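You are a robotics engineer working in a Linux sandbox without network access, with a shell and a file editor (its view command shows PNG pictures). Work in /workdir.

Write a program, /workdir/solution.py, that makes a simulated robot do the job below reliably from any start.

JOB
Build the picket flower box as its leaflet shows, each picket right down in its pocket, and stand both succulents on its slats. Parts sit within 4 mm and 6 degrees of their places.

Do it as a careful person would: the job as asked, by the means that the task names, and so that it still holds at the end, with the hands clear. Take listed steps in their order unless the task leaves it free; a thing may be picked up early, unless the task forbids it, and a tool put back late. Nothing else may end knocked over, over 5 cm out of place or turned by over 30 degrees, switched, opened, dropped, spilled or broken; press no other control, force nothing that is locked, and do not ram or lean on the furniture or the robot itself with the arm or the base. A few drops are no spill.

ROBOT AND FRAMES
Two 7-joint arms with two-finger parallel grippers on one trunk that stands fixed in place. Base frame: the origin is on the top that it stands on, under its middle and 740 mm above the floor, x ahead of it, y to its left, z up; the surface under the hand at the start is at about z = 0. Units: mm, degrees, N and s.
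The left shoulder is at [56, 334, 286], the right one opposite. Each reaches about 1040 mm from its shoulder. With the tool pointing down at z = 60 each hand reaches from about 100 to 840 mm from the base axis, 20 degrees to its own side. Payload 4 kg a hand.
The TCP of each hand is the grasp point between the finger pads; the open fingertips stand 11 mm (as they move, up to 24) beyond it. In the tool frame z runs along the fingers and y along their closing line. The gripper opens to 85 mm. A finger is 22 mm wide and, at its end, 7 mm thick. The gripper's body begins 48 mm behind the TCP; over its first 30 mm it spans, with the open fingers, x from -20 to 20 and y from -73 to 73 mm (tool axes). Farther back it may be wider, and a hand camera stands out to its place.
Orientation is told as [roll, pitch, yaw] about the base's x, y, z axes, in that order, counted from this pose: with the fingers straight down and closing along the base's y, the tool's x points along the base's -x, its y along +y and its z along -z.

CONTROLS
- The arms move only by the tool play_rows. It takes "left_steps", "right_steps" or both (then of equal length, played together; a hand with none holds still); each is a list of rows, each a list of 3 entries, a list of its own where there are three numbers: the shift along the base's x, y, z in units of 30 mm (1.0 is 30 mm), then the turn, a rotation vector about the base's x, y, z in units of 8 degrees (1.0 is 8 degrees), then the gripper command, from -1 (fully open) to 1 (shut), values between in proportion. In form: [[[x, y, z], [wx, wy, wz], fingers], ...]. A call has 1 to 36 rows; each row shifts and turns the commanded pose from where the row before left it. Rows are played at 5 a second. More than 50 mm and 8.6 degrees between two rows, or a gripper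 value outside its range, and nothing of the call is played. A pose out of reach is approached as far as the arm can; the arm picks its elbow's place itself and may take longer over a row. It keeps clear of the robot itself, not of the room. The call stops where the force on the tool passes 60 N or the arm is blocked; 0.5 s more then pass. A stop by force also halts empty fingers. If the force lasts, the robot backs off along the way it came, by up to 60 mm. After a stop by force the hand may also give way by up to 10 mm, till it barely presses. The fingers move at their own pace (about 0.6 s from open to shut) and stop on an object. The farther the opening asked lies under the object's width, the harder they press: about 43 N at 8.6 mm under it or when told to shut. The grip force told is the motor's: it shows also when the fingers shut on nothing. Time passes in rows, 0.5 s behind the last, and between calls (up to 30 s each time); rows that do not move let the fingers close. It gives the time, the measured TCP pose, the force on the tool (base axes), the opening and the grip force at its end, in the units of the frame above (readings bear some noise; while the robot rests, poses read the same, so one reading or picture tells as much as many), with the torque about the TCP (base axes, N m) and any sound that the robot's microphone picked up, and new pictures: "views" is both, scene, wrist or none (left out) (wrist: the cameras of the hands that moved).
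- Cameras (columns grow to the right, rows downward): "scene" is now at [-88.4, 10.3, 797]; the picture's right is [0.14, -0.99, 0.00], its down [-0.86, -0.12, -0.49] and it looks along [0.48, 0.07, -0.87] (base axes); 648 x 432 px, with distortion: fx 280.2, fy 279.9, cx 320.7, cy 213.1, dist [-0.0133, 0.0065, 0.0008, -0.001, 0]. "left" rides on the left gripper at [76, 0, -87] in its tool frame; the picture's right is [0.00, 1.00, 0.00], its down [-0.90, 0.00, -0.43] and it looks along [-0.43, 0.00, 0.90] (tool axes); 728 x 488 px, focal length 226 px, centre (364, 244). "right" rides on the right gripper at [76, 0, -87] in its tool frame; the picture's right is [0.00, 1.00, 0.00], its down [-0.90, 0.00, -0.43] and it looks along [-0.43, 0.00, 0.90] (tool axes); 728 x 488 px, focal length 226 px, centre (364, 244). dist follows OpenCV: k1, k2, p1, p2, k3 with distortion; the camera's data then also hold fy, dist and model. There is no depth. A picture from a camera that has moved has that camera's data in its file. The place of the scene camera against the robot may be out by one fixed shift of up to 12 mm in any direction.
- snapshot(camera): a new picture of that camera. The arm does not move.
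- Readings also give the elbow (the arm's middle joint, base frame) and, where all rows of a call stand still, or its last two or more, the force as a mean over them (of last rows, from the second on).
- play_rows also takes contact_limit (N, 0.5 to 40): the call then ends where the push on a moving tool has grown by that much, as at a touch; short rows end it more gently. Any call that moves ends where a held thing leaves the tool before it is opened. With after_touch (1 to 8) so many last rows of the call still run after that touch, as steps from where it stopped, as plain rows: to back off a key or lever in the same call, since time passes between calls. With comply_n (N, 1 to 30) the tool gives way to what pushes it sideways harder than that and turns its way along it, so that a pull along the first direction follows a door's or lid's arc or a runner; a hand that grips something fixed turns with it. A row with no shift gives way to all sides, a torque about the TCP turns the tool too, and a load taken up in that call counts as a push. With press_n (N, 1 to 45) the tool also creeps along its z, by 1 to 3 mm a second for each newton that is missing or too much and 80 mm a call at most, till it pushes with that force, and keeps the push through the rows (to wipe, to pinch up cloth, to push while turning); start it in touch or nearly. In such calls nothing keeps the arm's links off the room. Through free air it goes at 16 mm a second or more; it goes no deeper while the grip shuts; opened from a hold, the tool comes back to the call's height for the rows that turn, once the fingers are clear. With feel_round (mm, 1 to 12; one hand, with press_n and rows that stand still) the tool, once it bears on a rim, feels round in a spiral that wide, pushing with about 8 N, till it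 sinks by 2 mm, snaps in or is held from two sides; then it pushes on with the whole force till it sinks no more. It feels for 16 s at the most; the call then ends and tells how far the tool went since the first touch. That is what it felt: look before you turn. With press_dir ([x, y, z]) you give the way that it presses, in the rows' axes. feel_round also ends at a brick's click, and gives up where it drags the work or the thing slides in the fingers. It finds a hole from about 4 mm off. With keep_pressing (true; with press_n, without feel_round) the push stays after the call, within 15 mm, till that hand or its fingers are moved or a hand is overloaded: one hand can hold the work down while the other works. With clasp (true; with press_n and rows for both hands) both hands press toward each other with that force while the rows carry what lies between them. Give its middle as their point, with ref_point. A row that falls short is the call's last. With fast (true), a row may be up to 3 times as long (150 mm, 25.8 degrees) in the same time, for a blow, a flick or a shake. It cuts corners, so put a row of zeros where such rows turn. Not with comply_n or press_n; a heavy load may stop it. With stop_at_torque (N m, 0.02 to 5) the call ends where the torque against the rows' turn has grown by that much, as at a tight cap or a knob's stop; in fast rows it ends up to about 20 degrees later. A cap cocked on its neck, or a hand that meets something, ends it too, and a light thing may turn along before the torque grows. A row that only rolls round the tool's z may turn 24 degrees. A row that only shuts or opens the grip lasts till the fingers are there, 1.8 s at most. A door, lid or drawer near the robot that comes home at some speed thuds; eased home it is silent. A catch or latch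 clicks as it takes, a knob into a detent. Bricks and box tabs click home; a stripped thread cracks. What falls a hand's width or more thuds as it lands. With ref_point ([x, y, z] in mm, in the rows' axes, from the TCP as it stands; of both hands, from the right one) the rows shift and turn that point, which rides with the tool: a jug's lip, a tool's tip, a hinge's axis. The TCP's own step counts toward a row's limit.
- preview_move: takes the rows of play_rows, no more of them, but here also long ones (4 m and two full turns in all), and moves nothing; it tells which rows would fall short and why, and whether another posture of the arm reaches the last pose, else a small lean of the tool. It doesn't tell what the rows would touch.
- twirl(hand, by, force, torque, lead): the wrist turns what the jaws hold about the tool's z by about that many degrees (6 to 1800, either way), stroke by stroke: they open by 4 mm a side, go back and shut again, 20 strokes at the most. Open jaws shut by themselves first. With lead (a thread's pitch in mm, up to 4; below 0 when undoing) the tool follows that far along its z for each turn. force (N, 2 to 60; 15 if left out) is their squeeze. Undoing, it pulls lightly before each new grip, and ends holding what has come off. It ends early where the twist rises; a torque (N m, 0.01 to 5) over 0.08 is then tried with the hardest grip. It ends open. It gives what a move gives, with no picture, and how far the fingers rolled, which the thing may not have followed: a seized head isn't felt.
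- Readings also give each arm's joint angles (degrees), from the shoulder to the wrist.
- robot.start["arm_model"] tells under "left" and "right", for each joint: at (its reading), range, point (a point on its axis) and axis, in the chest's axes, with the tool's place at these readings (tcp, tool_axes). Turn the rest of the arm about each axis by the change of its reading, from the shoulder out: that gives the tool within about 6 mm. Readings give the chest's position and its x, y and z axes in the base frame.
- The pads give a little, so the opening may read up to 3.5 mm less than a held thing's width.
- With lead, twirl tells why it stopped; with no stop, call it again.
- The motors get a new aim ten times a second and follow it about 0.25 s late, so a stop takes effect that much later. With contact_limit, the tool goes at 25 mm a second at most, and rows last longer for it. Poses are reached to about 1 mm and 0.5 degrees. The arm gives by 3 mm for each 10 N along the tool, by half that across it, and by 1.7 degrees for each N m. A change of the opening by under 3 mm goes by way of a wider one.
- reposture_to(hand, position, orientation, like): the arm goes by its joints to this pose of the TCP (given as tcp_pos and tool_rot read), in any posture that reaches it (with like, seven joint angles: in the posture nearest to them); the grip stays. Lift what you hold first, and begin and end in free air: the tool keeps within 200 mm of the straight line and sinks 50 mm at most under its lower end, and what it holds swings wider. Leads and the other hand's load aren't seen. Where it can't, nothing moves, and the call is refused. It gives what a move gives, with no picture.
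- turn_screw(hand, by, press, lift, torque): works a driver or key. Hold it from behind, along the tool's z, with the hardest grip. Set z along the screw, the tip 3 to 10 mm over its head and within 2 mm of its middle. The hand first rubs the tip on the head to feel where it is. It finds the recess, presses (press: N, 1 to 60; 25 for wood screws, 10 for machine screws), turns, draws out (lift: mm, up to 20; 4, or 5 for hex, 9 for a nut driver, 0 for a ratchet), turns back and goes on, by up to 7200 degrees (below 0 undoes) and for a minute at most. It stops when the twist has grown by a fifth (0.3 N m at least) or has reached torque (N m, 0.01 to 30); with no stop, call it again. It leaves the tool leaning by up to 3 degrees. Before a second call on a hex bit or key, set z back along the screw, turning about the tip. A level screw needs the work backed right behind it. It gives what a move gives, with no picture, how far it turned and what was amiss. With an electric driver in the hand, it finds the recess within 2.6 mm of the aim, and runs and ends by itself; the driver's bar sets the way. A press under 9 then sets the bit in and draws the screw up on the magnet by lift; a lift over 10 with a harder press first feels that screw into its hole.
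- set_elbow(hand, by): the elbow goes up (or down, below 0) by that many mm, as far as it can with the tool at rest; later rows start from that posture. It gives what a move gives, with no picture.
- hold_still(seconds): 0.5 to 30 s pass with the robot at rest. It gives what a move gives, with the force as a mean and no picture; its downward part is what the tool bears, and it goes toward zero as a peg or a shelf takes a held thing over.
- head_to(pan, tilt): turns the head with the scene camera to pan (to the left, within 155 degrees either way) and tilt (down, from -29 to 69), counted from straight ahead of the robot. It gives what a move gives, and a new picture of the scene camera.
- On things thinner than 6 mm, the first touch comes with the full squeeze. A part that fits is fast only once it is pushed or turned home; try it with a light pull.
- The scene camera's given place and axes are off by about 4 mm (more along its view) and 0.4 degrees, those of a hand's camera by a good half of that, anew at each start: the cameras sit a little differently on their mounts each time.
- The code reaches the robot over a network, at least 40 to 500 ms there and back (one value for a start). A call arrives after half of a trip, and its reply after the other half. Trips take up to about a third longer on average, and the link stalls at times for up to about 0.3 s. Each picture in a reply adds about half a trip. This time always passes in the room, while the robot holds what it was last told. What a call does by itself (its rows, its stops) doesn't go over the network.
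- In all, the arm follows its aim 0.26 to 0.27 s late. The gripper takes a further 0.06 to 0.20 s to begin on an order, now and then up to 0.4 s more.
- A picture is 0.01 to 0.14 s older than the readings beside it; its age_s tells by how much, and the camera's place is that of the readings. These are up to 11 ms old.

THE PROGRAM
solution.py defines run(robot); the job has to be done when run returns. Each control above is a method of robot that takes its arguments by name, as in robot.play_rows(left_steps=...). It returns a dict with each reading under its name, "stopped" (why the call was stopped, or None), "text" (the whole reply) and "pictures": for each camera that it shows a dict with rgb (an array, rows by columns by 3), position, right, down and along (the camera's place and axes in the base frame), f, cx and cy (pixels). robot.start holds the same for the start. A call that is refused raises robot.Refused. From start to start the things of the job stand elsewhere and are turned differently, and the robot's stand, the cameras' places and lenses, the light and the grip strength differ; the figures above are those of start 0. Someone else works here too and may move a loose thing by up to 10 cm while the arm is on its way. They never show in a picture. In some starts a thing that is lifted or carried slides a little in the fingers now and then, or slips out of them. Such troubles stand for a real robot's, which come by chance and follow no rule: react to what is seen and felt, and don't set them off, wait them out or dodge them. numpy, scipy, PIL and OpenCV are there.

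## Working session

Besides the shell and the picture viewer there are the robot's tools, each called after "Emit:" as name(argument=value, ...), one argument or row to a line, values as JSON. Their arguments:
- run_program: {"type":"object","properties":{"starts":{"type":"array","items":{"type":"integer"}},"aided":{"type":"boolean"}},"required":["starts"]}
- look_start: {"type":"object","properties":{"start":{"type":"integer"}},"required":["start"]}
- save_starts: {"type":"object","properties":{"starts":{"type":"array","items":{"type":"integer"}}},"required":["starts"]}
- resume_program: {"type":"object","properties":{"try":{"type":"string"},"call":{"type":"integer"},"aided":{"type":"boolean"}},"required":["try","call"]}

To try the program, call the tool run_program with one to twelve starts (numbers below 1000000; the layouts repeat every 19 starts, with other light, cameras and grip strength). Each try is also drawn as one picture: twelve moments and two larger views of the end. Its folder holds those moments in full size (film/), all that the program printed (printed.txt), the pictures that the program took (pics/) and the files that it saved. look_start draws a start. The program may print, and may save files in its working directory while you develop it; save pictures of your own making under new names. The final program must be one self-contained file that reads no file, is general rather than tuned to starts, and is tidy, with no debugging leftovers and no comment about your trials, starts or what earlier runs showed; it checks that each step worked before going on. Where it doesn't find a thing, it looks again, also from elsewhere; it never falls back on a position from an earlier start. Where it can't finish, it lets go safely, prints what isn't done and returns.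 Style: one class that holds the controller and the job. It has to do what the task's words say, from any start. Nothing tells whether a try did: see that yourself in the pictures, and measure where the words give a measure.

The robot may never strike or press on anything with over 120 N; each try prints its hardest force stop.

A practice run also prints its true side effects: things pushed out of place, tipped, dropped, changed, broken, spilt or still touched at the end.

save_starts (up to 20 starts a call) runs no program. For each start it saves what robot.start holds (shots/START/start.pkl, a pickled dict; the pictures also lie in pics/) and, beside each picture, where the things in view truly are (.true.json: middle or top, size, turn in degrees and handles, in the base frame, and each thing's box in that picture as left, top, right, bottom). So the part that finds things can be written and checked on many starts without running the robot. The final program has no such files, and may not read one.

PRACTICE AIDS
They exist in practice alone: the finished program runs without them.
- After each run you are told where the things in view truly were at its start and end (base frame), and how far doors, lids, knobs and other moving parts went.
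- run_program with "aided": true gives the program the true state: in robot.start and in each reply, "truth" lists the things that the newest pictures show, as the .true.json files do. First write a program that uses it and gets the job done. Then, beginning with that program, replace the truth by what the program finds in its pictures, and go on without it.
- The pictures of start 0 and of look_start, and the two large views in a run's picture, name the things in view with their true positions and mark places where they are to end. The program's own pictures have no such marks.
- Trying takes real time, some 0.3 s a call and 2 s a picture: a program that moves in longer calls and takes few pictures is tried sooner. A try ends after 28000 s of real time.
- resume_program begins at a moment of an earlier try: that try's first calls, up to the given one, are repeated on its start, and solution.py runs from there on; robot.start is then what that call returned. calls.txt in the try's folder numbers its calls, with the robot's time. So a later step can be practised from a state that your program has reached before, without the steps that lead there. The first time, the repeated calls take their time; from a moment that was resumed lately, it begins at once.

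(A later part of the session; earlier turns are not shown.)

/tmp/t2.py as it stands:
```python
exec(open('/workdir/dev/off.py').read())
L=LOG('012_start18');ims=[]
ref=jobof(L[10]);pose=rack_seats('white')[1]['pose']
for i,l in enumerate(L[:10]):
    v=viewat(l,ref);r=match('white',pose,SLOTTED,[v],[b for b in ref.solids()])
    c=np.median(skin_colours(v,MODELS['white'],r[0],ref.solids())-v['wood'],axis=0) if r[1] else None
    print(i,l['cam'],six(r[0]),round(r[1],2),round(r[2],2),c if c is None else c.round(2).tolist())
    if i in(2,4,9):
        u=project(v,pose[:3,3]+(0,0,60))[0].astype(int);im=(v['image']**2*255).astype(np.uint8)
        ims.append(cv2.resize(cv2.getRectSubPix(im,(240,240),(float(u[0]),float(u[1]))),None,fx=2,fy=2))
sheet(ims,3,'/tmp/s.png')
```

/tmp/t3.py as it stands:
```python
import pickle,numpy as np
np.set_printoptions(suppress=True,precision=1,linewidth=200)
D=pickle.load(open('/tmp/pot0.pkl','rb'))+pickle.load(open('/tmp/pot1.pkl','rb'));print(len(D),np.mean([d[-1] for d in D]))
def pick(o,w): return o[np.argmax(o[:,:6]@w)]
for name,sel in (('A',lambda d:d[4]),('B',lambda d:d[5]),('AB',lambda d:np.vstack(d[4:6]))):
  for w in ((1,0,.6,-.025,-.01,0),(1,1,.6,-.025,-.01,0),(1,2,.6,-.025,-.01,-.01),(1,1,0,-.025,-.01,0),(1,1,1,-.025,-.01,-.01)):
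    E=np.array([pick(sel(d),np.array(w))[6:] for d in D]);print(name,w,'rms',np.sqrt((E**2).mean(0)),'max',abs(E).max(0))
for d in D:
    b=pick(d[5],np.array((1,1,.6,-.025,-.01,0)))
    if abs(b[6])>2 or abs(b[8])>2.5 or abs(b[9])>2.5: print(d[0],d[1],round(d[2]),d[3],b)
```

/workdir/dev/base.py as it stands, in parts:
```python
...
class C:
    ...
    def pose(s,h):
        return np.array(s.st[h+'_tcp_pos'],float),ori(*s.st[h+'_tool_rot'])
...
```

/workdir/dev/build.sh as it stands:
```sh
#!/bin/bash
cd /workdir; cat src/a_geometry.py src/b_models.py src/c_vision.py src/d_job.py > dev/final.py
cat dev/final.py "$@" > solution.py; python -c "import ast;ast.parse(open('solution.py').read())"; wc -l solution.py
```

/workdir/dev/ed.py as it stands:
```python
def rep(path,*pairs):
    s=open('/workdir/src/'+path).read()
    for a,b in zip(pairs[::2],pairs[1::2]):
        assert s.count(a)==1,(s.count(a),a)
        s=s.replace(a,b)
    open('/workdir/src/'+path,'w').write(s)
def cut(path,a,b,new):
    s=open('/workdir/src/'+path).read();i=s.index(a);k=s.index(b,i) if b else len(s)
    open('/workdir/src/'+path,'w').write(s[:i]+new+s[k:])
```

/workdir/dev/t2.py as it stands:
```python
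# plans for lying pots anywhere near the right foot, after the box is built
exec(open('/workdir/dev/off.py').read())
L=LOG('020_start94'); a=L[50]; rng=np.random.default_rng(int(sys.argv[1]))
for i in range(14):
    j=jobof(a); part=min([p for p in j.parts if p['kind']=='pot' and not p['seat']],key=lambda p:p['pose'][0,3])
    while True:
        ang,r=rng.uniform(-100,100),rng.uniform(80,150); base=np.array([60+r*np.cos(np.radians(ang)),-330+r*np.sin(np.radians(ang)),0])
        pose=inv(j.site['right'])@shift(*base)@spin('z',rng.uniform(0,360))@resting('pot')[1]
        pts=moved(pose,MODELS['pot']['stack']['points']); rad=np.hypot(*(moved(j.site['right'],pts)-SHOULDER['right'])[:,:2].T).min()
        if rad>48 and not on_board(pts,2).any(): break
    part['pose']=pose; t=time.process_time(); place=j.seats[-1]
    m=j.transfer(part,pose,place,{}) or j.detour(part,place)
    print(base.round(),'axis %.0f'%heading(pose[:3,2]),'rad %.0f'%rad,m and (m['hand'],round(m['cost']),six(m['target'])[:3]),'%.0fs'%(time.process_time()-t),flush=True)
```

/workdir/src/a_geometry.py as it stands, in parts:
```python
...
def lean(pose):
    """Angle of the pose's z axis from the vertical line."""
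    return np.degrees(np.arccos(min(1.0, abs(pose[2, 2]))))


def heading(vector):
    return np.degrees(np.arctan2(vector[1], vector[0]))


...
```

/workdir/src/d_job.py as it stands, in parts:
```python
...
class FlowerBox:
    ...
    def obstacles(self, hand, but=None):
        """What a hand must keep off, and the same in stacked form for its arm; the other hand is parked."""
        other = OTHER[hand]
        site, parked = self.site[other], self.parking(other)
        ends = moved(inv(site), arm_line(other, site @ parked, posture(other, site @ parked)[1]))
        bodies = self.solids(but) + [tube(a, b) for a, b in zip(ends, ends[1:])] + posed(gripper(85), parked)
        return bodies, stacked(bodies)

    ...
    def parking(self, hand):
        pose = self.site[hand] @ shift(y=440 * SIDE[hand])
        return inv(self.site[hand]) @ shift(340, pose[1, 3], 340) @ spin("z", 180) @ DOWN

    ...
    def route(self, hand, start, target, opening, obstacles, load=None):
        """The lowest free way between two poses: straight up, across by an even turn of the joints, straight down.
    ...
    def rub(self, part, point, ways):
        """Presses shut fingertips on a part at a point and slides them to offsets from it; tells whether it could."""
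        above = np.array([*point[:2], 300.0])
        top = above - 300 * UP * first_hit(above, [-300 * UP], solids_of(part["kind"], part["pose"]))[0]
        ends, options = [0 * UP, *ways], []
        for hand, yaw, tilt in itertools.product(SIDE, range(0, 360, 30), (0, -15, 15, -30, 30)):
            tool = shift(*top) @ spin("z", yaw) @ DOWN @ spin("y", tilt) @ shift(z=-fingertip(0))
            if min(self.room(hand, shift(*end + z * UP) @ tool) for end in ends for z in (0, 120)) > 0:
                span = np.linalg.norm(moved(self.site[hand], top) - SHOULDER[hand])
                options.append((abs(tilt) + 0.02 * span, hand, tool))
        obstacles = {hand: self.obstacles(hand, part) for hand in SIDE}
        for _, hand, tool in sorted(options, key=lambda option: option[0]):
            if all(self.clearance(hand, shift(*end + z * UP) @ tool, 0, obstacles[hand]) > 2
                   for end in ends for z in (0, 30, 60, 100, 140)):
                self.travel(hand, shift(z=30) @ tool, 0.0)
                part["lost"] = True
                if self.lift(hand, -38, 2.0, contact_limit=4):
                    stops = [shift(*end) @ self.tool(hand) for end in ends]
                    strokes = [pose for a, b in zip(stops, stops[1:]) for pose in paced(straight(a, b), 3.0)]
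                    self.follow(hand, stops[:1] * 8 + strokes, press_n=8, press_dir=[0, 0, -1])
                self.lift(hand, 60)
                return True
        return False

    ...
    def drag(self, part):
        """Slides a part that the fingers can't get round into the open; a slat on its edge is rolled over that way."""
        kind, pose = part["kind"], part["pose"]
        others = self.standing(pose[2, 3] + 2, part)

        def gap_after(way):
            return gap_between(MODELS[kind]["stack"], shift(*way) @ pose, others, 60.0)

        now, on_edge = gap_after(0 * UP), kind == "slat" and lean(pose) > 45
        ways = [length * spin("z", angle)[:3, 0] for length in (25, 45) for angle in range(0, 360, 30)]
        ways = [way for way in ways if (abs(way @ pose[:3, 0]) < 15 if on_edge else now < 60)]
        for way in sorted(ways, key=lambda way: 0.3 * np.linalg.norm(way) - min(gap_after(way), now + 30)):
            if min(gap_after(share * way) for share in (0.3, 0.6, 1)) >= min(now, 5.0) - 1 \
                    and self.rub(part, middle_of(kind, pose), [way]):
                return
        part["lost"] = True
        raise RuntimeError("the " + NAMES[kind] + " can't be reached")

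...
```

```bash
cd /workdir; python - <<'E'
s=open('dev/t2.py').read()
s=s[:s.index('    m=j.transfer')]+'''    if i not in eval(sys.argv[2]): continue
    got=[]
    rub=j.rub
    def trav(hand,target,opening=None):
        ok=j.route(hand,j.parking(hand),target,0,j.obstacles(hand)); got.append((hand,lean(target).round(),bool(ok))); raise KeyError
    def r2(p,pt,ways): got[:]=[ways[0].round()]; return rub(p,pt,ways)
    j.travel=trav; j.rub=r2
    try: j.drag(part)
    except KeyError: pass
    except RuntimeError as e: got=str(e)
    print(base.round(),'axis %.0f'%heading(pose[:3,2]),'rad %.0f'%rad,got,'%.0fs'%(time.process_time()-t),flush=True)
'''
open('dev/t3.py','w').write(s)
E
python dev/t3.py 1 0,2,8,13 > /tmp/a.txt 2>&1 & python dev/t3.py 2 5,11 > /tmp/b.txt 2>&1; wait; cat /tmp/a.txt /tmp/b.txt | tr -s ' '; dev/build.sh dev/tail.py
```

```text
[ 60. -228. 0.] axis 153 rad 71 [array([23., 39., 0.]), ('left', np.float64(30.0), True)] 0s
[ 50. -462. 0.] axis -166 rad 106 the succulent can't be reached 0s
[ 125. -394. 0.] axis -11 rad 51 the succulent can't be reached 1s
[ 153. -299. 0.] axis -57 rad 73 [array([ 22., -13., 0.]), ('left', np.float64(15.0), True)] 0s
[ 128. -275. 0.] axis 38 rad 48 [array([ 39., -23., 0.]), ('left', np.float64(15.0), True)] 0s
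[ 98. -414. 0.] axis -142 rad 67 the succulent can't be reached 1s
1884 solution.py
```

```bash
cd /workdir; python - <<'E'
import sys; sys.path.insert(0,'dev')
from ed import *
rep('d_job.py','(0, -15, 15, -30, 30)):','range(-45, 46, 15)):','others, 60.0)','others, 120.0)','if on_edge else now < 60)','if on_edge else now < 90)')
E
python dev/t3.py 1 0,2,8,13 > /tmp/a.txt 2>&1 & python dev/t3.py 2 5,11 > /tmp/b.txt 2>&1; wait; cat /tmp/a.txt /tmp/b.txt | tr -s ' '; dev/build.sh dev/tail.py
```

```text
[ 60. -228. 0.] axis 153 rad 71 [array([23., 39., 0.]), ('left', np.float64(30.0), True)] 0s
[ 50. -462. 0.] axis -166 rad 106 [array([-23., -39., 0.]), ('right', np.float64(30.0), True)] 0s
[ 125. -394. 0.] axis -11 rad 51 [array([ -0., -25., 0.]), ('right', np.float64(45.0), True)] 0s
[ 153. -299. 0.] axis -57 rad 73 [array([ 22., -13., 0.]), ('left', np.float64(15.0), True)] 0s
[ 128. -275. 0.] axis 38 rad 48 [array([ 39., -23., 0.]), ('left', np.float64(15.0), True)] 0s
[ 98. -414. 0.] axis -142 rad 67 [array([ -0., -45., 0.]), ('right', np.float64(45.0), True)] 0s
1884 solution.py
```

Emit:
run_program(
  starts=[76,77,78,79,81,84,86,92,113,109,107,93],
)

```text
start 76: the program ran to its end; ended at 2116 s after 709 calls; force stops 0; side effects: none; picture: runs/021_start76/film.png
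truly, at the start (base frame, mm): pot slat middle [280.0, 445.0, 19.0], turned 0.0 degrees; potted succulent middle [205.0, -272.0, 48.0], turned 17.0 degrees; pot slat middle [280.0, 385.0, 19.0], turned 0.0 degrees; potted succulent middle [343.0, -273.0, 48.0], turned 2.0 degrees; tall green picket middle [426.0, 305.0, 97.0], turned -90.0 degrees; tall green picket middle [426.0, -105.0, 97.0], turned -90.0 degrees; bare pine picket middle [368.0, 305.0, 83.0], turned -90.0 degrees; bare pine picket middle [368.0, -105.0, 83.0], turned -90.0 degrees; bare pine picket middle [252.0, 305.0, 83.0], turned -90.0 degrees; bare pine picket middle [310.0, -105.0, 83.0], turned -90.0 degrees; short white picket middle [194.0, 305.0, 70.0], turned -90.0 degrees; short white picket middle [310.0, 305.0, 70.0], turned -90.0 degrees; short white picket middle [194.0, -105.0, 70.0], turned -90.0 degrees; short white picket middle [252.0, -105.0, 70.0], turned -90.0 degrees; flower box leaflet middle [580.0, 100.0, 133.0], turned -90.0 degrees; flower box frame middle [265.0, 100.0, 43.0], turned -90.0 degrees
truly, at the end (base frame, mm): pot slat middle [289.0, 102.0, 73.0], turned -90.0 degrees; potted succulent middle [205.0, -272.0, 48.0], turned 17.0 degrees; pot slat middle [242.0, 100.0, 73.0], turned -90.0 degrees; tall green picket middle [334.0, 100.0, 107.0], turned 90.0 degrees; tall green picket middle [197.0, 101.0, 107.0], turned 90.0 degrees; bare pine picket middle [334.0, 159.0, 93.0], turned 90.0 degrees; bare pine picket middle [197.0, 43.0, 93.0], turned 90.0 degrees; bare pine picket middle [196.0, 160.0, 93.0], turned -90.0 degrees; bare pine picket middle [334.0, 43.0, 93.0], turned -90.0 degrees; short white picket middle [143.0, 321.0, 28.0], turned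 -134.0 degrees; short white picket middle [236.0, 2.0, 80.0], turned -1.0 degrees; short white picket middle [295.0, 198.0, 80.0], turned 0.0 degrees; short white picket middle [237.0, 199.0, 80.0], turned 0.0 degrees; flower box frame middle [265.0, 101.0, 43.0], turned -90.0 degrees; picket board middle [310.0, 100.0, 19.0], turned -90.0 degrees
Stopped early: a white picket could not be put in its place
Not done: the white picket at x 29, y -98 of the frame
Not done: the succulent at x 0, y 40 of the frame
Not done: the succulent at x 0, y -40 of the frame
 60 detour(<slat [ 13.3 285.2 12. 0. 0. 0.2] L>, seat(slat [-23. 0. 66.])) -> move(left <slat [ 13.3 285.2 12. 0. 0. 0.2] L> cost 
349 pick RAISED the part slipped out of the fingers
 351 hunt(<white [-71.3 204.6 60.1 0.7 -0.4 90.1] S LOST>) -> None <white [-71.7 205. 12. -2.5 -1.8 89.7] S> cpu134
 420 detour(<white [-71.7 205. 12. -2.5 -1.8 89.7] S>, seat(white [ 29.3 -98.3 22. ])) -> move(left <white [-71.7 205. 12. -2.5 -1
525 STOP stopped in row 7 (left hand): the held thing left the tool; the commanded pose is now the 
525 travel RAISED the part slipped out of the fingers
 527 hunt(<white [-70.1 207.2 99. -0.3 -0.1 90.4] S LOST>) -> None <white [-77.6 197.1 55.4 91.5 -76.5 -37.3] T> cpu23
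 541 detour(<white [-77.6 197.1 55.4 91.5 -76.5 -37.3] T>, seat(white [ 29.3 -98.3 22. ])) -> None 
 541 detour(<white [-77.6 197.1 55.4 91.5 -76.5 -37.3] T>, seat(white [ 29.3 -98.3 22. ])) -> None 
 541 settle(<white [-77.6 197.1 55.4 91.5 -76.5 -37.3] T>) -> False 
 541 drag(<white [-77.6 197.1 55.4 91.5 -76.5 -37.3] T>) -> None <white [-77.6 197.1 55.4 91.5 -76.5 -37.3] T LOST>
 549 hunt(<white [-77.6 197.1 55.4 91.5 -76.5 -37.3] T LOST>) -> None <white [ -70.8 154.3 47.7 -58.6 -101.6 50.6] T> cpu22
 565 detour(<white [ -70.8 154.3 47.7 -58.6 -101.6 50.6] T>, seat(white [ 29.3 -98.3 22. ])) -> None 
 565 detour(<white [ -70.8 154.3 47.7 -58.6 -101.6 50.6] T>, seat(white [ 29.3 -98.3 22. ])) -> None 
calls 709 clock 2115.9 probes 21

start 77: the program ran to its end; ended at 1224 s after 456 calls; force stops 0; side effects: none; picture: runs/021_start77/film.png
truly, at the start (base frame, mm): pot slat middle [280.0, 245.0, 19.0], turned 0.0 degrees; potted succulent middle [179.0, -412.0, 48.0], turned -71.0 degrees; pot slat middle [280.0, 185.0, 19.0], turned 0.0 degrees; potted succulent middle [392.0, -430.0, 48.0], turned 34.0 degrees; tall green picket middle [426.0, 105.0, 97.0], turned -90.0 degrees; tall green picket middle [426.0, -305.0, 97.0], turned -90.0 degrees; bare pine picket middle [368.0, 105.0, 83.0], turned -90.0 degrees; bare pine picket middle [368.0, -305.0, 83.0], turned -90.0 degrees; bare pine picket middle [252.0, 105.0, 83.0], turned -90.0 degrees; bare pine picket middle [310.0, -305.0, 83.0], turned -90.0 degrees; short white picket middle [194.0, 105.0, 70.0], turned -90.0 degrees; short white picket middle [310.0, 105.0, 70.0], turned -90.0 degrees; short white picket middle [194.0, -305.0, 70.0], turned -90.0 degrees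; short white picket middle [252.0, -305.0, 70.0], turned -90.0 degrees; flower box leaflet middle [594.0, -97.0, 133.0], turned -90.0 degrees; flower box frame middle [265.0, -100.0, 43.0], turned -90.0 degrees
truly, at the end (base frame, mm): pot slat middle [242.0, -102.0, 73.0], turned -90.0 degrees; potted succulent middle [266.0, -141.0, 116.0], turned -41.0 degrees; pot slat middle [288.0, -101.0, 73.0], turned -90.0 degrees; potted succulent middle [266.0, -61.0, 116.0], turned -177.0 degrees; tall green picket middle [196.0, -101.0, 107.0], turned 90.0 degrees; tall green picket middle [334.0, -101.0, 107.0], turned -90.0 degrees; bare pine picket middle [333.0, -43.0, 93.0], turned 90.0 degrees; bare pine picket middle [335.0, -159.0, 93.0], turned -90.0 degrees; bare pine picket middle [196.0, -160.0, 93.0], turned 90.0 degrees; bare pine picket middle [197.0, -43.0, 93.0], turned -90.0 degrees; short white picket middle [295.0, -3.0, 80.0], turned 180.0 degrees; short white picket middle [235.0, -3.0, 80.0], turned -180.0 degrees; short white picket middle [294.0, -200.0, 80.0], turned 0.0 degrees; short white picket middle [235.0, -199.0, 80.0], turned 0.0 degrees
48 pick RAISED the part slipped out of the fingers
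 50 hunt(<slat [ 14. 285. 27. -0.2 0. -0. ] L LOST>) -> None <slat [ 16. 283.9 12. 0. 0. -0.3] L> cpu15
calls 456 clock 1223.0 probes 16

start 78: the program ran to its end; ended at 1193 s after 452 calls; force stops 0; side effects: none; picture: runs/021_start78/film.png
truly, at the start (base frame, mm): pot slat middle [330.0, 245.0, 19.0], turned 0.0 degrees; potted succulent middle [258.0, -467.0, 48.0], turned 148.0 degrees; pot slat middle [314.0, 166.0, 19.0], turned -178.0 degrees; potted succulent middle [451.0, -401.0, 48.0], turned 167.0 degrees; tall green picket middle [476.0, 105.0, 97.0], turned -90.0 degrees; tall green picket middle [476.0, -305.0, 97.0], turned -90.0 degrees; bare pine picket middle [418.0, 105.0, 83.0], turned -90.0 degrees; bare pine picket middle [418.0, -305.0, 83.0], turned -90.0 degrees; bare pine picket middle [302.0, 105.0, 83.0], turned -90.0 degrees; bare pine picket middle [360.0, -305.0, 83.0], turned -90.0 degrees; short white picket middle [244.0, 105.0, 70.0], turned -90.0 degrees; short white picket middle [360.0, 105.0, 70.0], turned -90.0 degrees; short white picket middle [244.0, -305.0, 70.0], turned -90.0 degrees; short white picket middle [302.0, -305.0, 70.0], turned -90.0 degrees; flower box leaflet middle [641.0, -135.0, 133.0], turned -92.0 degrees; flower box frame middle [315.0, -100.0, 43.0], turned -90.0 degrees
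truly, at the end (base frame, mm): pot slat middle [340.0, -101.0, 73.0], turned 90.0 degrees; potted succulent middle [315.0, -139.0, 116.0], turned -152.0 degrees; pot slat middle [293.0, -99.0, 73.0], turned -90.0 degrees; potted succulent middle [315.0, -60.0, 116.0], turned 167.0 degrees; tall green picket middle [247.0, -100.0, 107.0], turned 90.0 degrees; tall green picket middle [385.0, -100.0, 107.0], turned 90.0 degrees; bare pine picket middle [246.0, -41.0, 93.0], turned -90.0 degrees; bare pine picket middle [385.0, -158.0, 93.0], turned 90.0 degrees; bare pine picket middle [385.0, -42.0, 93.0], turned -90.0 degrees; bare pine picket middle [247.0, -158.0, 93.0], turned -90.0 degrees; short white picket middle [287.0, -2.0, 80.0], turned -180.0 degrees; short white picket middle [346.0, -1.0, 80.0], turned -180.0 degrees; short white picket middle [287.0, -198.0, 80.0], turned 0.0 degrees; short white picket middle [345.0, -198.0, 80.0], turned 0.0 degrees
 63 detour(<slat [ -0.8 265.7 12. 0. 0. 2.4] L>, seat(slat [-23. 0. 66.])) -> None cpu4
 63 settle(<slat [ -0.8 265.7 12. 0. 0. 2.4] L>) -> False 
 63 drag(<slat [ -0.8 265.7 12. 0. 0. 2.4] L>) -> None <slat [ -0.8 265.7 12. 0. 0. 2.4] L LOST>
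 68 hunt(<slat [ -0.8 265.7 12. 0. 0. 2.4] L LOST>) -> None <slat [ -0.1 290.6 12. 0. 0. 8.5] L> cpu13
90 pick RAISED the part slipped out of the fingers
 92 hunt(<slat [ -0.4 290.3 27. 0. -0. 8.3] L LOST>) -> None <slat [ -1.1 290.6 12. 0. 0. 8.6] L> cpu14
calls 452 clock 1192.4 probes 14

start 79: the program ran to its end; ended at 1039 s after 419 calls; force stops 0; side effects: none; picture: runs/021_start79/film.png
truly, at the start (base frame, mm): pot slat middle [280.0, 345.0, 19.0], turned 0.0 degrees; potted succulent middle [207.0, -341.0, 48.0], turned -111.0 degrees; pot slat middle [280.0, 285.0, 19.0], turned 0.0 degrees; potted succulent middle [381.0, -308.0, 48.0], turned -95.0 degrees; tall green picket middle [426.0, 205.0, 97.0], turned -90.0 degrees; tall green picket middle [426.0, -205.0, 97.0], turned -90.0 degrees; bare pine picket middle [368.0, 205.0, 83.0], turned -90.0 degrees; bare pine picket middle [368.0, -205.0, 83.0], turned -90.0 degrees; bare pine picket middle [252.0, 205.0, 83.0], turned -90.0 degrees; bare pine picket middle [310.0, -205.0, 83.0], turned -90.0 degrees; short white picket middle [194.0, 205.0, 70.0], turned -90.0 degrees; short white picket middle [310.0, 205.0, 70.0], turned -90.0 degrees; short white picket middle [194.0, -205.0, 70.0], turned -90.0 degrees; short white picket middle [252.0, -205.0, 70.0], turned -90.0 degrees; flower box leaflet middle [591.0, -28.0, 133.0], turned -87.0 degrees; flower box frame middle [265.0, 0.0, 43.0], turned -90.0 degrees
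truly, at the end (base frame, mm): pot slat middle [242.0, 0.0, 73.0], turned -90.0 degrees; potted succulent middle [265.0, -40.0, 116.0], turned -111.0 degrees; pot slat middle [289.0, 0.0, 73.0], turned 90.0 degrees; potted succulent middle [266.0, 40.0, 116.0], turned 25.0 degrees; tall green picket middle [334.0, -1.0, 107.0], turned 90.0 degrees; tall green picket middle [197.0, 1.0, 107.0], turned -90.0 degrees; bare pine picket middle [334.0, 58.0, 93.0], turned -90.0 degrees; bare pine picket middle [333.0, -60.0, 93.0], turned 90.0 degrees; bare pine picket middle [197.0, 59.0, 93.0], turned -90.0 degrees; bare pine picket middle [197.0, -59.0, 93.0], turned 90.0 degrees; short white picket middle [237.0, 98.0, 80.0], turned 180.0 degrees; short white picket middle [295.0, 98.0, 80.0], turned 0.0 degrees; short white picket middle [236.0, -98.0, 80.0], turned 0.0 degrees; short white picket middle [294.0, -99.0, 80.0], turned 0.0 degrees

calls 419 clock 1038.2 probes 14

start 81: the program ran to its end; ended at 1075 s after 384 calls; force stops 0; side effects: none; picture: runs/021_start81/film.png
truly, at the start (base frame, mm): pot slat middle [330.0, 295.0, 19.0], turned 0.0 degrees; potted succulent middle [258.0, -334.0, 48.0], turned -155.0 degrees; pot slat middle [330.0, 235.0, 19.0], turned 0.0 degrees; potted succulent middle [393.0, -324.0, 48.0], turned 178.0 degrees; tall green picket middle [476.0, 155.0, 97.0], turned -90.0 degrees; tall green picket middle [476.0, -255.0, 97.0], turned -90.0 degrees; bare pine picket middle [418.0, 155.0, 83.0], turned -90.0 degrees; bare pine picket middle [418.0, -255.0, 83.0], turned -90.0 degrees; bare pine picket middle [302.0, 155.0, 83.0], turned -90.0 degrees; bare pine picket middle [360.0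, -255.0, 83.0], turned -90.0 degrees; short white picket middle [244.0, 155.0, 70.0], turned -90.0 degrees; short white picket middle [360.0, 155.0, 70.0], turned -90.0 degrees; short white picket middle [244.0, -255.0, 70.0], turned -90.0 degrees; short white picket middle [302.0, -255.0, 70.0], turned -90.0 degrees; flower box frame middle [315.0, -50.0, 43.0], turned -90.0 degrees; picket board middle [360.0, -50.0, 19.0], turned -90.0 degrees
truly, at the end (base frame, mm): pot slat middle [291.0, -51.0, 73.0], turned -90.0 degrees; potted succulent middle [314.0, -92.0, 116.0], turned -5.0 degrees; pot slat middle [338.0, -50.0, 73.0], turned 90.0 degrees; potted succulent middle [314.0, -11.0, 116.0], turned 178.0 degrees; tall green picket middle [247.0, -51.0, 107.0], turned 90.0 degrees; tall green picket middle [384.0, -51.0, 107.0], turned 90.0 degrees; bare pine picket middle [383.0, 8.0, 93.0], turned -90.0 degrees; bare pine picket middle [247.0, -108.0, 93.0], turned -90.0 degrees; bare pine picket middle [246.0, 8.0, 93.0], turned -90.0 degrees; bare pine picket middle [383.0, -110.0, 93.0], turned 90.0 degrees; short white picket middle [345.0, 47.0, 80.0], turned -180.0 degrees; short white picket middle [285.0, 47.0, 80.0], turned -180.0 degrees; short white picket middle [285.0, -149.0, 80.0], turned 0.0 degrees; short white picket middle [344.0, -149.0, 80.0], turned 0.0 degrees

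calls 384 clock 1074.3 probes 14

start 84: the program ran to its end; ended at 1042 s after 421 calls; force stops 0; side effects: none; picture: runs/021_start84/film.png
truly, at the start (base frame, mm): pot slat middle [280.0, 345.0, 19.0], turned 0.0 degrees; potted succulent middle [200.0, -297.0, 48.0], turned -55.0 degrees; pot slat middle [280.0, 285.0, 19.0], turned 0.0 degrees; potted succulent middle [384.0, -322.0, 48.0], turned 149.0 degrees; tall green picket middle [426.0, 205.0, 97.0], turned -90.0 degrees; tall green picket middle [426.0, -205.0, 97.0], turned -90.0 degrees; bare pine picket middle [368.0, 205.0, 83.0], turned -90.0 degrees; bare pine picket middle [368.0, -205.0, 83.0], turned -90.0 degrees; bare pine picket middle [252.0, 205.0, 83.0], turned -90.0 degrees; bare pine picket middle [310.0, -205.0, 83.0], turned -90.0 degrees; short white picket middle [194.0, 205.0, 70.0], turned -90.0 degrees; short white picket middle [310.0, 205.0, 70.0], turned -90.0 degrees; short white picket middle [194.0, -205.0, 70.0], turned -90.0 degrees; short white picket middle [252.0, -205.0, 70.0], turned -90.0 degrees; flower box leaflet middle [580.0, 0.0, 133.0], turned -90.0 degrees; picket board middle [310.0, 0.0, 19.0], turned -90.0 degrees
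truly, at the end (base frame, mm): pot slat middle [242.0, 0.0, 73.0], turned -90.0 degrees; potted succulent middle [266.0, 38.0, 116.0], turned -55.0 degrees; pot slat middle [288.0, -2.0, 73.0], turned 90.0 degrees; potted succulent middle [266.0, -41.0, 116.0], turned 177.0 degrees; tall green picket middle [333.0, -1.0, 107.0], turned 90.0 degrees; tall green picket middle [196.0, 0.0, 107.0], turned -90.0 degrees; bare pine picket middle [334.0, 59.0, 93.0], turned -90.0 degrees; bare pine picket middle [334.0, -59.0, 93.0], turned 90.0 degrees; bare pine picket middle [195.0, 59.0, 93.0], turned -90.0 degrees; bare pine picket middle [196.0, -59.0, 93.0], turned -90.0 degrees; short white picket middle [236.0, 98.0, 80.0], turned -180.0 degrees; short white picket middle [294.0, 98.0, 80.0], turned 0.0 degrees; short white picket middle [236.0, -98.0, 80.0], turned 0.0 degrees; short white picket middle [295.0, -99.0, 80.0], turned 0.0 degrees

calls 421 clock 1041.8 probes 15

start 86: the program ran to its end; ended at 1104 s after 438 calls; force stops 0; side effects: none; picture: runs/021_start86/film.png
truly, at the start (base frame, mm): pot slat middle [330.0, 345.0, 19.0], turned 0.0 degrees; potted succulent middle [278.0, -366.0, 48.0], turned -79.0 degrees; pot slat middle [330.0, 285.0, 19.0], turned 0.0 degrees; potted succulent middle [413.0, -344.0, 48.0], turned 117.0 degrees; tall green picket middle [476.0, 205.0, 97.0], turned -90.0 degrees; tall green picket middle [476.0, -205.0, 97.0], turned -90.0 degrees; bare pine picket middle [418.0, 205.0, 83.0], turned -90.0 degrees; bare pine picket middle [418.0, -205.0, 83.0], turned -90.0 degrees; bare pine picket middle [302.0, 205.0, 83.0], turned -90.0 degrees; bare pine picket middle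 [360.0, -205.0, 83.0], turned -90.0 degrees; short white picket middle [244.0, 205.0, 70.0], turned -90.0 degrees; short white picket middle [360.0, 205.0, 70.0], turned -90.0 degrees; short white picket middle [244.0, -205.0, 70.0], turned -90.0 degrees; short white picket middle [302.0, -205.0, 70.0], turned -90.0 degrees; flower box frame middle [315.0, 0.0, 43.0], turned -90.0 degrees; picket board middle [360.0, 0.0, 19.0], turned -90.0 degrees
truly, at the end (base frame, mm): pot slat middle [292.0, 0.0, 73.0], turned 90.0 degrees; potted succulent middle [316.0, -41.0, 116.0], turned -33.0 degrees; pot slat middle [339.0, -1.0, 73.0], turned 90.0 degrees; potted succulent middle [315.0, 40.0, 116.0], turned 118.0 degrees; tall green picket middle [246.0, 0.0, 107.0], turned -90.0 degrees; tall green picket middle [384.0, 0.0, 107.0], turned -90.0 degrees; bare pine picket middle [384.0, 58.0, 93.0], turned -90.0 degrees; bare pine picket middle [246.0, -58.0, 93.0], turned -90.0 degrees; bare pine picket middle [247.0, 60.0, 93.0], turned 90.0 degrees; bare pine picket middle [384.0, -59.0, 93.0], turned -90.0 degrees; short white picket middle [346.0, 98.0, 80.0], turned 180.0 degrees; short white picket middle [287.0, 99.0, 80.0], turned 0.0 degrees; short white picket middle [344.0, -97.0, 80.0], turned 0.0 degrees; short white picket middle [286.0, -98.0, 80.0], turned 0.0 degrees
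 60 pick(move(left <slat [ 15.5 344.8 12. 0. 0. -0.1] L> cost 149 grip [ 2.2 -0. 28.3 -179. 0. 18.8] open 46/37 to [-23. -0. 66. -
 65 hunt(<slat [ 5.1 261.9 12. 0. 0. 1.5] L LOST>) -> None <slat [ 6.1 260.2 12.9 0.3 -15.8 -177.2] T> cpu12
 77 detour(<slat [ 6.1 260.2 12.9 0.3 -15.8 -177.2] T>, seat(slat [-23. 0. 66.])) -> None 
 77 detour(<slat [ 6.1 260.2 12.9 0.3 -15.8 -177.2] T>, seat(slat [-23. 0. 66.])) -> None cpu3
 77 settle(<slat [ 6.1 260.2 12.9 0.3 -15.8 -177.2] T>) -> False 
82 rub RAISED the arm fell short of its aim
 84 hunt(<slat [ 6.1 260.2 12.9 0.3 -15.8 -177.2] T LOST>) -> None <slat [ 14.9 282.9 12. 0. 0. 3.3] L> cpu14
 120 is_seated(<slat [-23. 0. 66. 0. -0. 90.] S seated>, [view24]) -> False 
calls 438 clock 1103.4 probes 14

start 92: the program ran to its end; ended at 1046 s after 414 calls; force stops 0; side effects: none; picture: runs/021_start92/film.png
truly, at the start (base frame, mm): pot slat middle [330.0, 395.0, 19.0], turned 0.0 degrees; potted succulent middle [150.0, -277.0, 26.0], turned 93.0 degrees; pot slat middle [330.0, 335.0, 19.0], turned 0.0 degrees; potted succulent middle [377.0, -367.0, 26.0], turned -4.0 degrees; tall green picket middle [476.0, 255.0, 97.0], turned -90.0 degrees; tall green picket middle [476.0, -155.0, 97.0], turned -90.0 degrees; bare pine picket middle [418.0, 255.0, 83.0], turned -90.0 degrees; bare pine picket middle [418.0, -155.0, 83.0], turned -90.0 degrees; bare pine picket middle [302.0, 255.0, 83.0], turned -90.0 degrees; bare pine picket middle [360.0, -155.0, 83.0], turned -90.0 degrees; short white picket middle [244.0, 255.0, 70.0], turned -90.0 degrees; short white picket middle [360.0, 255.0, 70.0], turned -90.0 degrees; short white picket middle [244.0, -155.0, 70.0], turned -90.0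 degrees; short white picket middle [302.0, -155.0, 70.0], turned -90.0 degrees; flower box frame middle [315.0, 50.0, 43.0], turned -90.0 degrees; flower box leaflet middle [647.0, 18.0, 133.0], turned -90.0 degrees
truly, at the end (base frame, mm): pot slat middle [339.0, 52.0, 73.0], turned -90.0 degrees; potted succulent middle [316.0, 11.0, 116.0], turned -54.0 degrees; pot slat middle [292.0, 51.0, 73.0], turned 90.0 degrees; potted succulent middle [315.0, 91.0, 116.0], turned -102.0 degrees; tall green picket middle [385.0, 51.0, 107.0], turned 90.0 degrees; tall green picket middle [247.0, 50.0, 107.0], turned -90.0 degrees; bare pine picket middle [385.0, 109.0, 93.0], turned 90.0 degrees; bare pine picket middle [247.0, -7.0, 93.0], turned 90.0 degrees; bare pine picket middle [247.0, 110.0, 93.0], turned 90.0 degrees; bare pine picket middle [385.0, -8.0, 93.0], turned -90.0 degrees; short white picket middle [345.0, -48.0, 80.0], turned -180.0 degrees; short white picket middle [286.0, 150.0, 80.0], turned 0.0 degrees; short white picket middle [287.0, -47.0, 80.0], turned 0.0 degrees; short white picket middle [345.0, 149.0, 80.0], turned 0.0 degrees
 60 detour(<slat [ 14.7 284.4 12. 0. 0. -0. ] L>, seat(slat [-23. 0. 66.])) -> move(left <slat [ 14.7 284.4 12. 0. 0. -0. ] L> cos
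 369 detour(<pot [-130.5 -330.8 19.6 -111.8 5.3 135.6] L>, seat(pot [ 0. -40. 80.])) -> move(left <pot [-130.5 -330.8 19.6 -111.8 
calls 414 clock 1045.6 probes 17

start 113: the program ran to its end; ended at 1037 s after 404 calls; force stops 0; side effects: none; picture: runs/021_start113/film.png
truly, at the start (base frame, mm): pot slat middle [330.0, 345.0, 19.0], turned 0.0 degrees; potted succulent middle [146.0, -369.0, 26.0], turned -136.0 degrees; pot slat middle [330.0, 285.0, 19.0], turned 0.0 degrees; potted succulent middle [401.0, -286.0, 48.0], turned -25.0 degrees; tall green picket middle [476.0, 205.0, 97.0], turned -90.0 degrees; tall green picket middle [476.0, -205.0, 97.0], turned -90.0 degrees; bare pine picket middle [418.0, 205.0, 83.0], turned -90.0 degrees; bare pine picket middle [418.0, -205.0, 83.0], turned -90.0 degrees; bare pine picket middle [302.0, 205.0, 83.0], turned -90.0 degrees; bare pine picket middle [360.0, -205.0, 83.0], turned -90.0 degrees; short white picket middle [244.0, 205.0, 70.0], turned -90.0 degrees; short white picket middle [360.0, 205.0, 70.0], turned -90.0 degrees; short white picket middle [244.0, -205.0, 70.0], turned -90.0 degrees; short white picket middle [302.0, -205.0, 70.0], turned -90.0 degrees; flower box leaflet middle [643.0, 76.0, 133.0], turned -87.0 degrees; flower box frame middle [315.0, 0.0, 43.0], turned -90.0 degrees
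truly, at the end (base frame, mm): pot slat middle [293.0, 0.0, 73.0], turned -90.0 degrees; potted succulent middle [194.0, -518.0, 36.0], turned -94.0 degrees; pot slat middle [339.0, 0.0, 73.0], turned 90.0 degrees; potted succulent middle [316.0, 39.0, 116.0], turned -25.0 degrees; tall green picket middle [385.0, 1.0, 107.0], turned 90.0 degrees; tall green picket middle [247.0, 0.0, 107.0], turned -90.0 degrees; bare pine picket middle [385.0, 59.0, 93.0], turned 90.0 degrees; bare pine picket middle [247.0, -58.0, 93.0], turned -90.0 degrees; bare pine picket middle [247.0, 59.0, 93.0], turned -90.0 degrees; bare pine picket middle [384.0, -58.0, 93.0], turned -90.0 degrees; short white picket middle [345.0, 98.0, 80.0], turned 180.0 degrees; short white picket middle [287.0, 98.0, 80.0], turned 0.0 degrees; short white picket middle [346.0, -99.0, 80.0], turned 0.0 degrees; short white picket middle [286.0, -98.0, 80.0], turned 0.0 degrees
Stopped early: a succulent could not be put in its place
Not done: the succulent at x 0, y -40 of the frame
 362 detour(<pot [-134.5 -370.1 19.6 -113.8 1.4 138. ] L>, seat(pot [ 0. -40. 80.])) -> move(right <pot [-134.5 -370.1 19.6 -113.8
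 376 detour(<pot [-121.8 -515.5 19.6 -61.1 61.1 74.1] L>, seat(pot [ 0. -40. 80.])) -> move(left <pot [-121.8 -515.5 19.6 -61.1 61
397 travel RAISED no free way for the left hand
399 travel RAISED no free way for the left hand
401 travel RAISED no free way for the left hand
403 travel RAISED no free way for the left hand
403 travel RAISED no free way for the left hand
403 travel RAISED no free way for the left hand
403 travel RAISED no free way for the left hand
403 travel RAISED no free way for the left hand
403 travel RAISED no free way for the left hand
403 travel RAISED no free way for the left hand
403 travel RAISED no free way for the left hand
403 travel RAISED no free way for the left hand
calls 404 clock 1023.3 probes 15

start 109: the program ran to its end; ended at 1099 s after 429 calls; force stops 0; side effects: none; picture: runs/021_start109/film.png
truly, at the start (base frame, mm): pot slat middle [330.0, 295.0, 19.0], turned 0.0 degrees; potted succulent middle [162.0, -227.0, 27.0], turned -136.0 degrees; pot slat middle [330.0, 235.0, 19.0], turned 0.0 degrees; potted succulent middle [390.0, -365.0, 48.0], turned -10.0 degrees; tall green picket middle [476.0, 155.0, 97.0], turned -90.0 degrees; tall green picket middle [476.0, -255.0, 97.0], turned -90.0 degrees; bare pine picket middle [418.0, 155.0, 83.0], turned -90.0 degrees; bare pine picket middle [418.0, -255.0, 83.0], turned -90.0 degrees; bare pine picket middle [302.0, 155.0, 83.0], turned -90.0 degrees; bare pine picket middle [360.0, -255.0, 83.0], turned -90.0 degrees; short white picket middle [244.0, 155.0, 70.0], turned -90.0 degrees; short white picket middle [360.0, 155.0, 70.0], turned -90.0 degrees; short white picket middle [244.0, -255.0, 70.0], turned -90.0 degrees;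 short white picket middle [302.0, -255.0, 70.0], turned -90.0 degrees; flower box leaflet middle [651.0, -17.0, 133.0], turned -88.0 degrees; flower box frame middle [315.0, -50.0, 43.0], turned -90.0 degrees
truly, at the end (base frame, mm): pot slat middle [293.0, -51.0, 73.0], turned -90.0 degrees; potted succulent middle [315.0, -89.0, 116.0], turned -26.0 degrees; pot slat middle [338.0, -51.0, 73.0], turned 90.0 degrees; potted succulent middle [316.0, -10.0, 116.0], turned -11.0 degrees; tall green picket middle [384.0, -50.0, 107.0], turned -90.0 degrees; tall green picket middle [247.0, -50.0, 107.0], turned 90.0 degrees; bare pine picket middle [384.0, 8.0, 93.0], turned 90.0 degrees; bare pine picket middle [247.0, -109.0, 93.0], turned -90.0 degrees; bare pine picket middle [247.0, 8.0, 93.0], turned -90.0 degrees; bare pine picket middle [383.0, -109.0, 93.0], turned 90.0 degrees; short white picket middle [345.0, 48.0, 80.0], turned -180.0 degrees; short white picket middle [286.0, 47.0, 80.0], turned 0.0 degrees; short white picket middle [286.0, -149.0, 80.0], turned 0.0 degrees; short white picket middle [345.0, -148.0, 80.0], turned 0.0 degrees
 367 detour(<pot [-123.3 -195.3 19.6 -97.5 27.5 118.3] L>, seat(pot [ 0. -40. 80.])) -> move(left <pot [-123.3 -195.3 19.6 -97.5 2
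 387 detour(<pot [-169.8 44.3 19.6 -61.5 60.9 74.6] L>, seat(pot [ 0. -40. 80.])) -> move(right <pot [-169.8 44.3 19.6 -61.5 60.9 
calls 429 clock 1099.1 probes 16

start 107: the program ran to its end; ended at 1177 s after 472 calls; force stops 0; side effects: none; picture: runs/021_start107/film.png
truly, at the start (base frame, mm): pot slat middle [330.0, 245.0, 19.0], turned 0.0 degrees; potted succulent middle [141.0, -395.0, 26.0], turned 87.0 degrees; pot slat middle [330.0, 185.0, 19.0], turned 0.0 degrees; potted succulent middle [367.0, -378.0, 48.0], turned -178.0 degrees; tall green picket middle [476.0, 105.0, 97.0], turned -90.0 degrees; tall green picket middle [476.0, -305.0, 97.0], turned -90.0 degrees; bare pine picket middle [418.0, 105.0, 83.0], turned -90.0 degrees; bare pine picket middle [418.0, -305.0, 83.0], turned -90.0 degrees; bare pine picket middle [302.0, 105.0, 83.0], turned -90.0 degrees; bare pine picket middle [360.0, -305.0, 83.0], turned -90.0 degrees; short white picket middle [244.0, 105.0, 70.0], turned -90.0 degrees; short white picket middle [360.0, 105.0, 70.0], turned -90.0 degrees; short white picket middle [244.0, -305.0, 70.0], turned -90.0 degrees; short white picket middle [302.0, -305.0, 70.0], turned -90.0 degrees; flower box leaflet middle [639.0, -71.0, 133.0], turned -92.0 degrees; flower box frame middle [315.0, -100.0, 43.0], turned -90.0 degrees
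truly, at the end (base frame, mm): pot slat middle [339.0, -99.0, 73.0], turned 90.0 degrees; potted succulent middle [316.0, -139.0, 116.0], turned 55.0 degrees; pot slat middle [293.0, -99.0, 73.0], turned -90.0 degrees; potted succulent middle [314.0, -59.0, 116.0], turned -175.0 degrees; tall green picket middle [247.0, -99.0, 107.0], turned 90.0 degrees; tall green picket middle [384.0, -99.0, 107.0], turned 90.0 degrees; bare pine picket middle [247.0, -41.0, 93.0], turned -90.0 degrees; bare pine picket middle [385.0, -158.0, 93.0], turned 90.0 degrees; bare pine picket middle [385.0, -40.0, 93.0], turned 90.0 degrees; bare pine picket middle [246.0, -157.0, 93.0], turned 90.0 degrees; short white picket middle [344.0, -1.0, 80.0], turned 0.0 degrees; short white picket middle [287.0, -1.0, 80.0], turned 0.0 degrees; short white picket middle [287.0, -198.0, 80.0], turned 0.0 degrees; short white picket middle [345.0, -197.0, 80.0], turned 0.0 degrees
47 STOP stopped in row 7 (right hand): the held thing left the tool; the commanded pose is now the
47 travel RAISED the part slipped out of the fingers
 49 hunt(<slat [ 36.4 204. 186.2 0.1 -0.3 32. ] L LOST>) -> None <slat [ 19.3 273.3 12. 0. 0. 4.7] L> cpu14
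 87 detour(<slat [ 19.3 273.3 12. 0. 0. 4.7] L>, seat(slat [-23. 0. 66.])) -> move(left <slat [ 19.3 273.3 12. 0. 0. 4.7] L> cost 
 424 detour(<pot [-139.9 -292.4 19.6 112.3 4.3 -136.3] L>, seat(pot [ 0. -40. 80.])) -> move(right <pot [-139.9 -292.4 19.6 112.3 
calls 472 clock 1176.4 probes 17

start 93: the program ran to its end; ended at 1147 s after 476 calls; force stops 0; side effects: none; picture: runs/021_start93/film.png
truly, at the start (base frame, mm): pot slat middle [330.0, 345.0, 19.0], turned 0.0 degrees; potted succulent middle [265.0, -280.0, 48.0], turned -101.0 degrees; pot slat middle [340.0, 270.0, 19.0], turned 175.0 degrees; potted succulent middle [427.0, -318.0, 48.0], turned 107.0 degrees; tall green picket middle [476.0, 205.0, 97.0], turned -90.0 degrees; tall green picket middle [476.0, -205.0, 97.0], turned -90.0 degrees; bare pine picket middle [418.0, 205.0, 83.0], turned -90.0 degrees; bare pine picket middle [418.0, -205.0, 83.0], turned -90.0 degrees; bare pine picket middle [302.0, 205.0, 83.0], turned -90.0 degrees; bare pine picket middle [360.0, -205.0, 83.0], turned -90.0 degrees; short white picket middle [244.0, 205.0, 70.0], turned -90.0 degrees; short white picket middle [360.0, 205.0, 70.0], turned -90.0 degrees; short white picket middle [244.0, -205.0, 70.0], turned -90.0 degrees; short white picket middle [302.0, -205.0, 70.0], turned -90.0 degrees; flower box frame middle [315.0, 0.0, 43.0], turned -90.0 degrees; picket board middle [360.0, 0.0, 19.0], turned -90.0 degrees
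truly, at the end (base frame, mm): pot slat middle [339.0, 2.0, 73.0], turned -90.0 degrees; potted succulent middle [316.0, 41.0, 116.0], turned -101.0 degrees; pot slat middle [293.0, 0.0, 73.0], turned -90.0 degrees; potted succulent middle [315.0, -39.0, 116.0], turned -162.0 degrees; tall green picket middle [385.0, 2.0, 107.0], turned 90.0 degrees; tall green picket middle [248.0, 1.0, 107.0], turned 90.0 degrees; bare pine picket middle [385.0, 60.0, 93.0], turned -90.0 degrees; bare pine picket middle [246.0, -57.0, 93.0], turned 90.0 degrees; bare pine picket middle [248.0, 60.0, 93.0], turned -90.0 degrees; bare pine picket middle [384.0, -58.0, 93.0], turned -90.0 degrees; short white picket middle [345.0, 99.0, 80.0], turned -180.0 degrees; short white picket middle [286.0, 99.0, 80.0], turned 0.0 degrees; short white picket middle [346.0, -98.0, 80.0], turned 0.0 degrees; short white picket middle [287.0, -97.0, 80.0], turned 0.0 degrees
 62 detour(<slat [ 24.5 270. 12. 0. 0. -4.4] L>, seat(slat [-23. 0. 66.])) -> move(right <slat [ 24.5 270. 12. 0. 0. -4.4] L> cost
309 travel RAISED the part slipped out of the fingers
310 STOP stopped in row 1 (left hand): the held thing left the tool; the commanded pose is now the 
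310 travel RAISED the arm was stopped: stopped in row 1 (left hand): the held thing left the tool; the commanded pose is now the measured one
 310 hunt(<white [-28.5 138.7 184.9 0.6 -0.3 179.7] S LOST>) -> None <white [ -25.5 138.9 12. -0. -0. -180. ] L> cpu25
calls 476 clock 1146.9 probes 17
```

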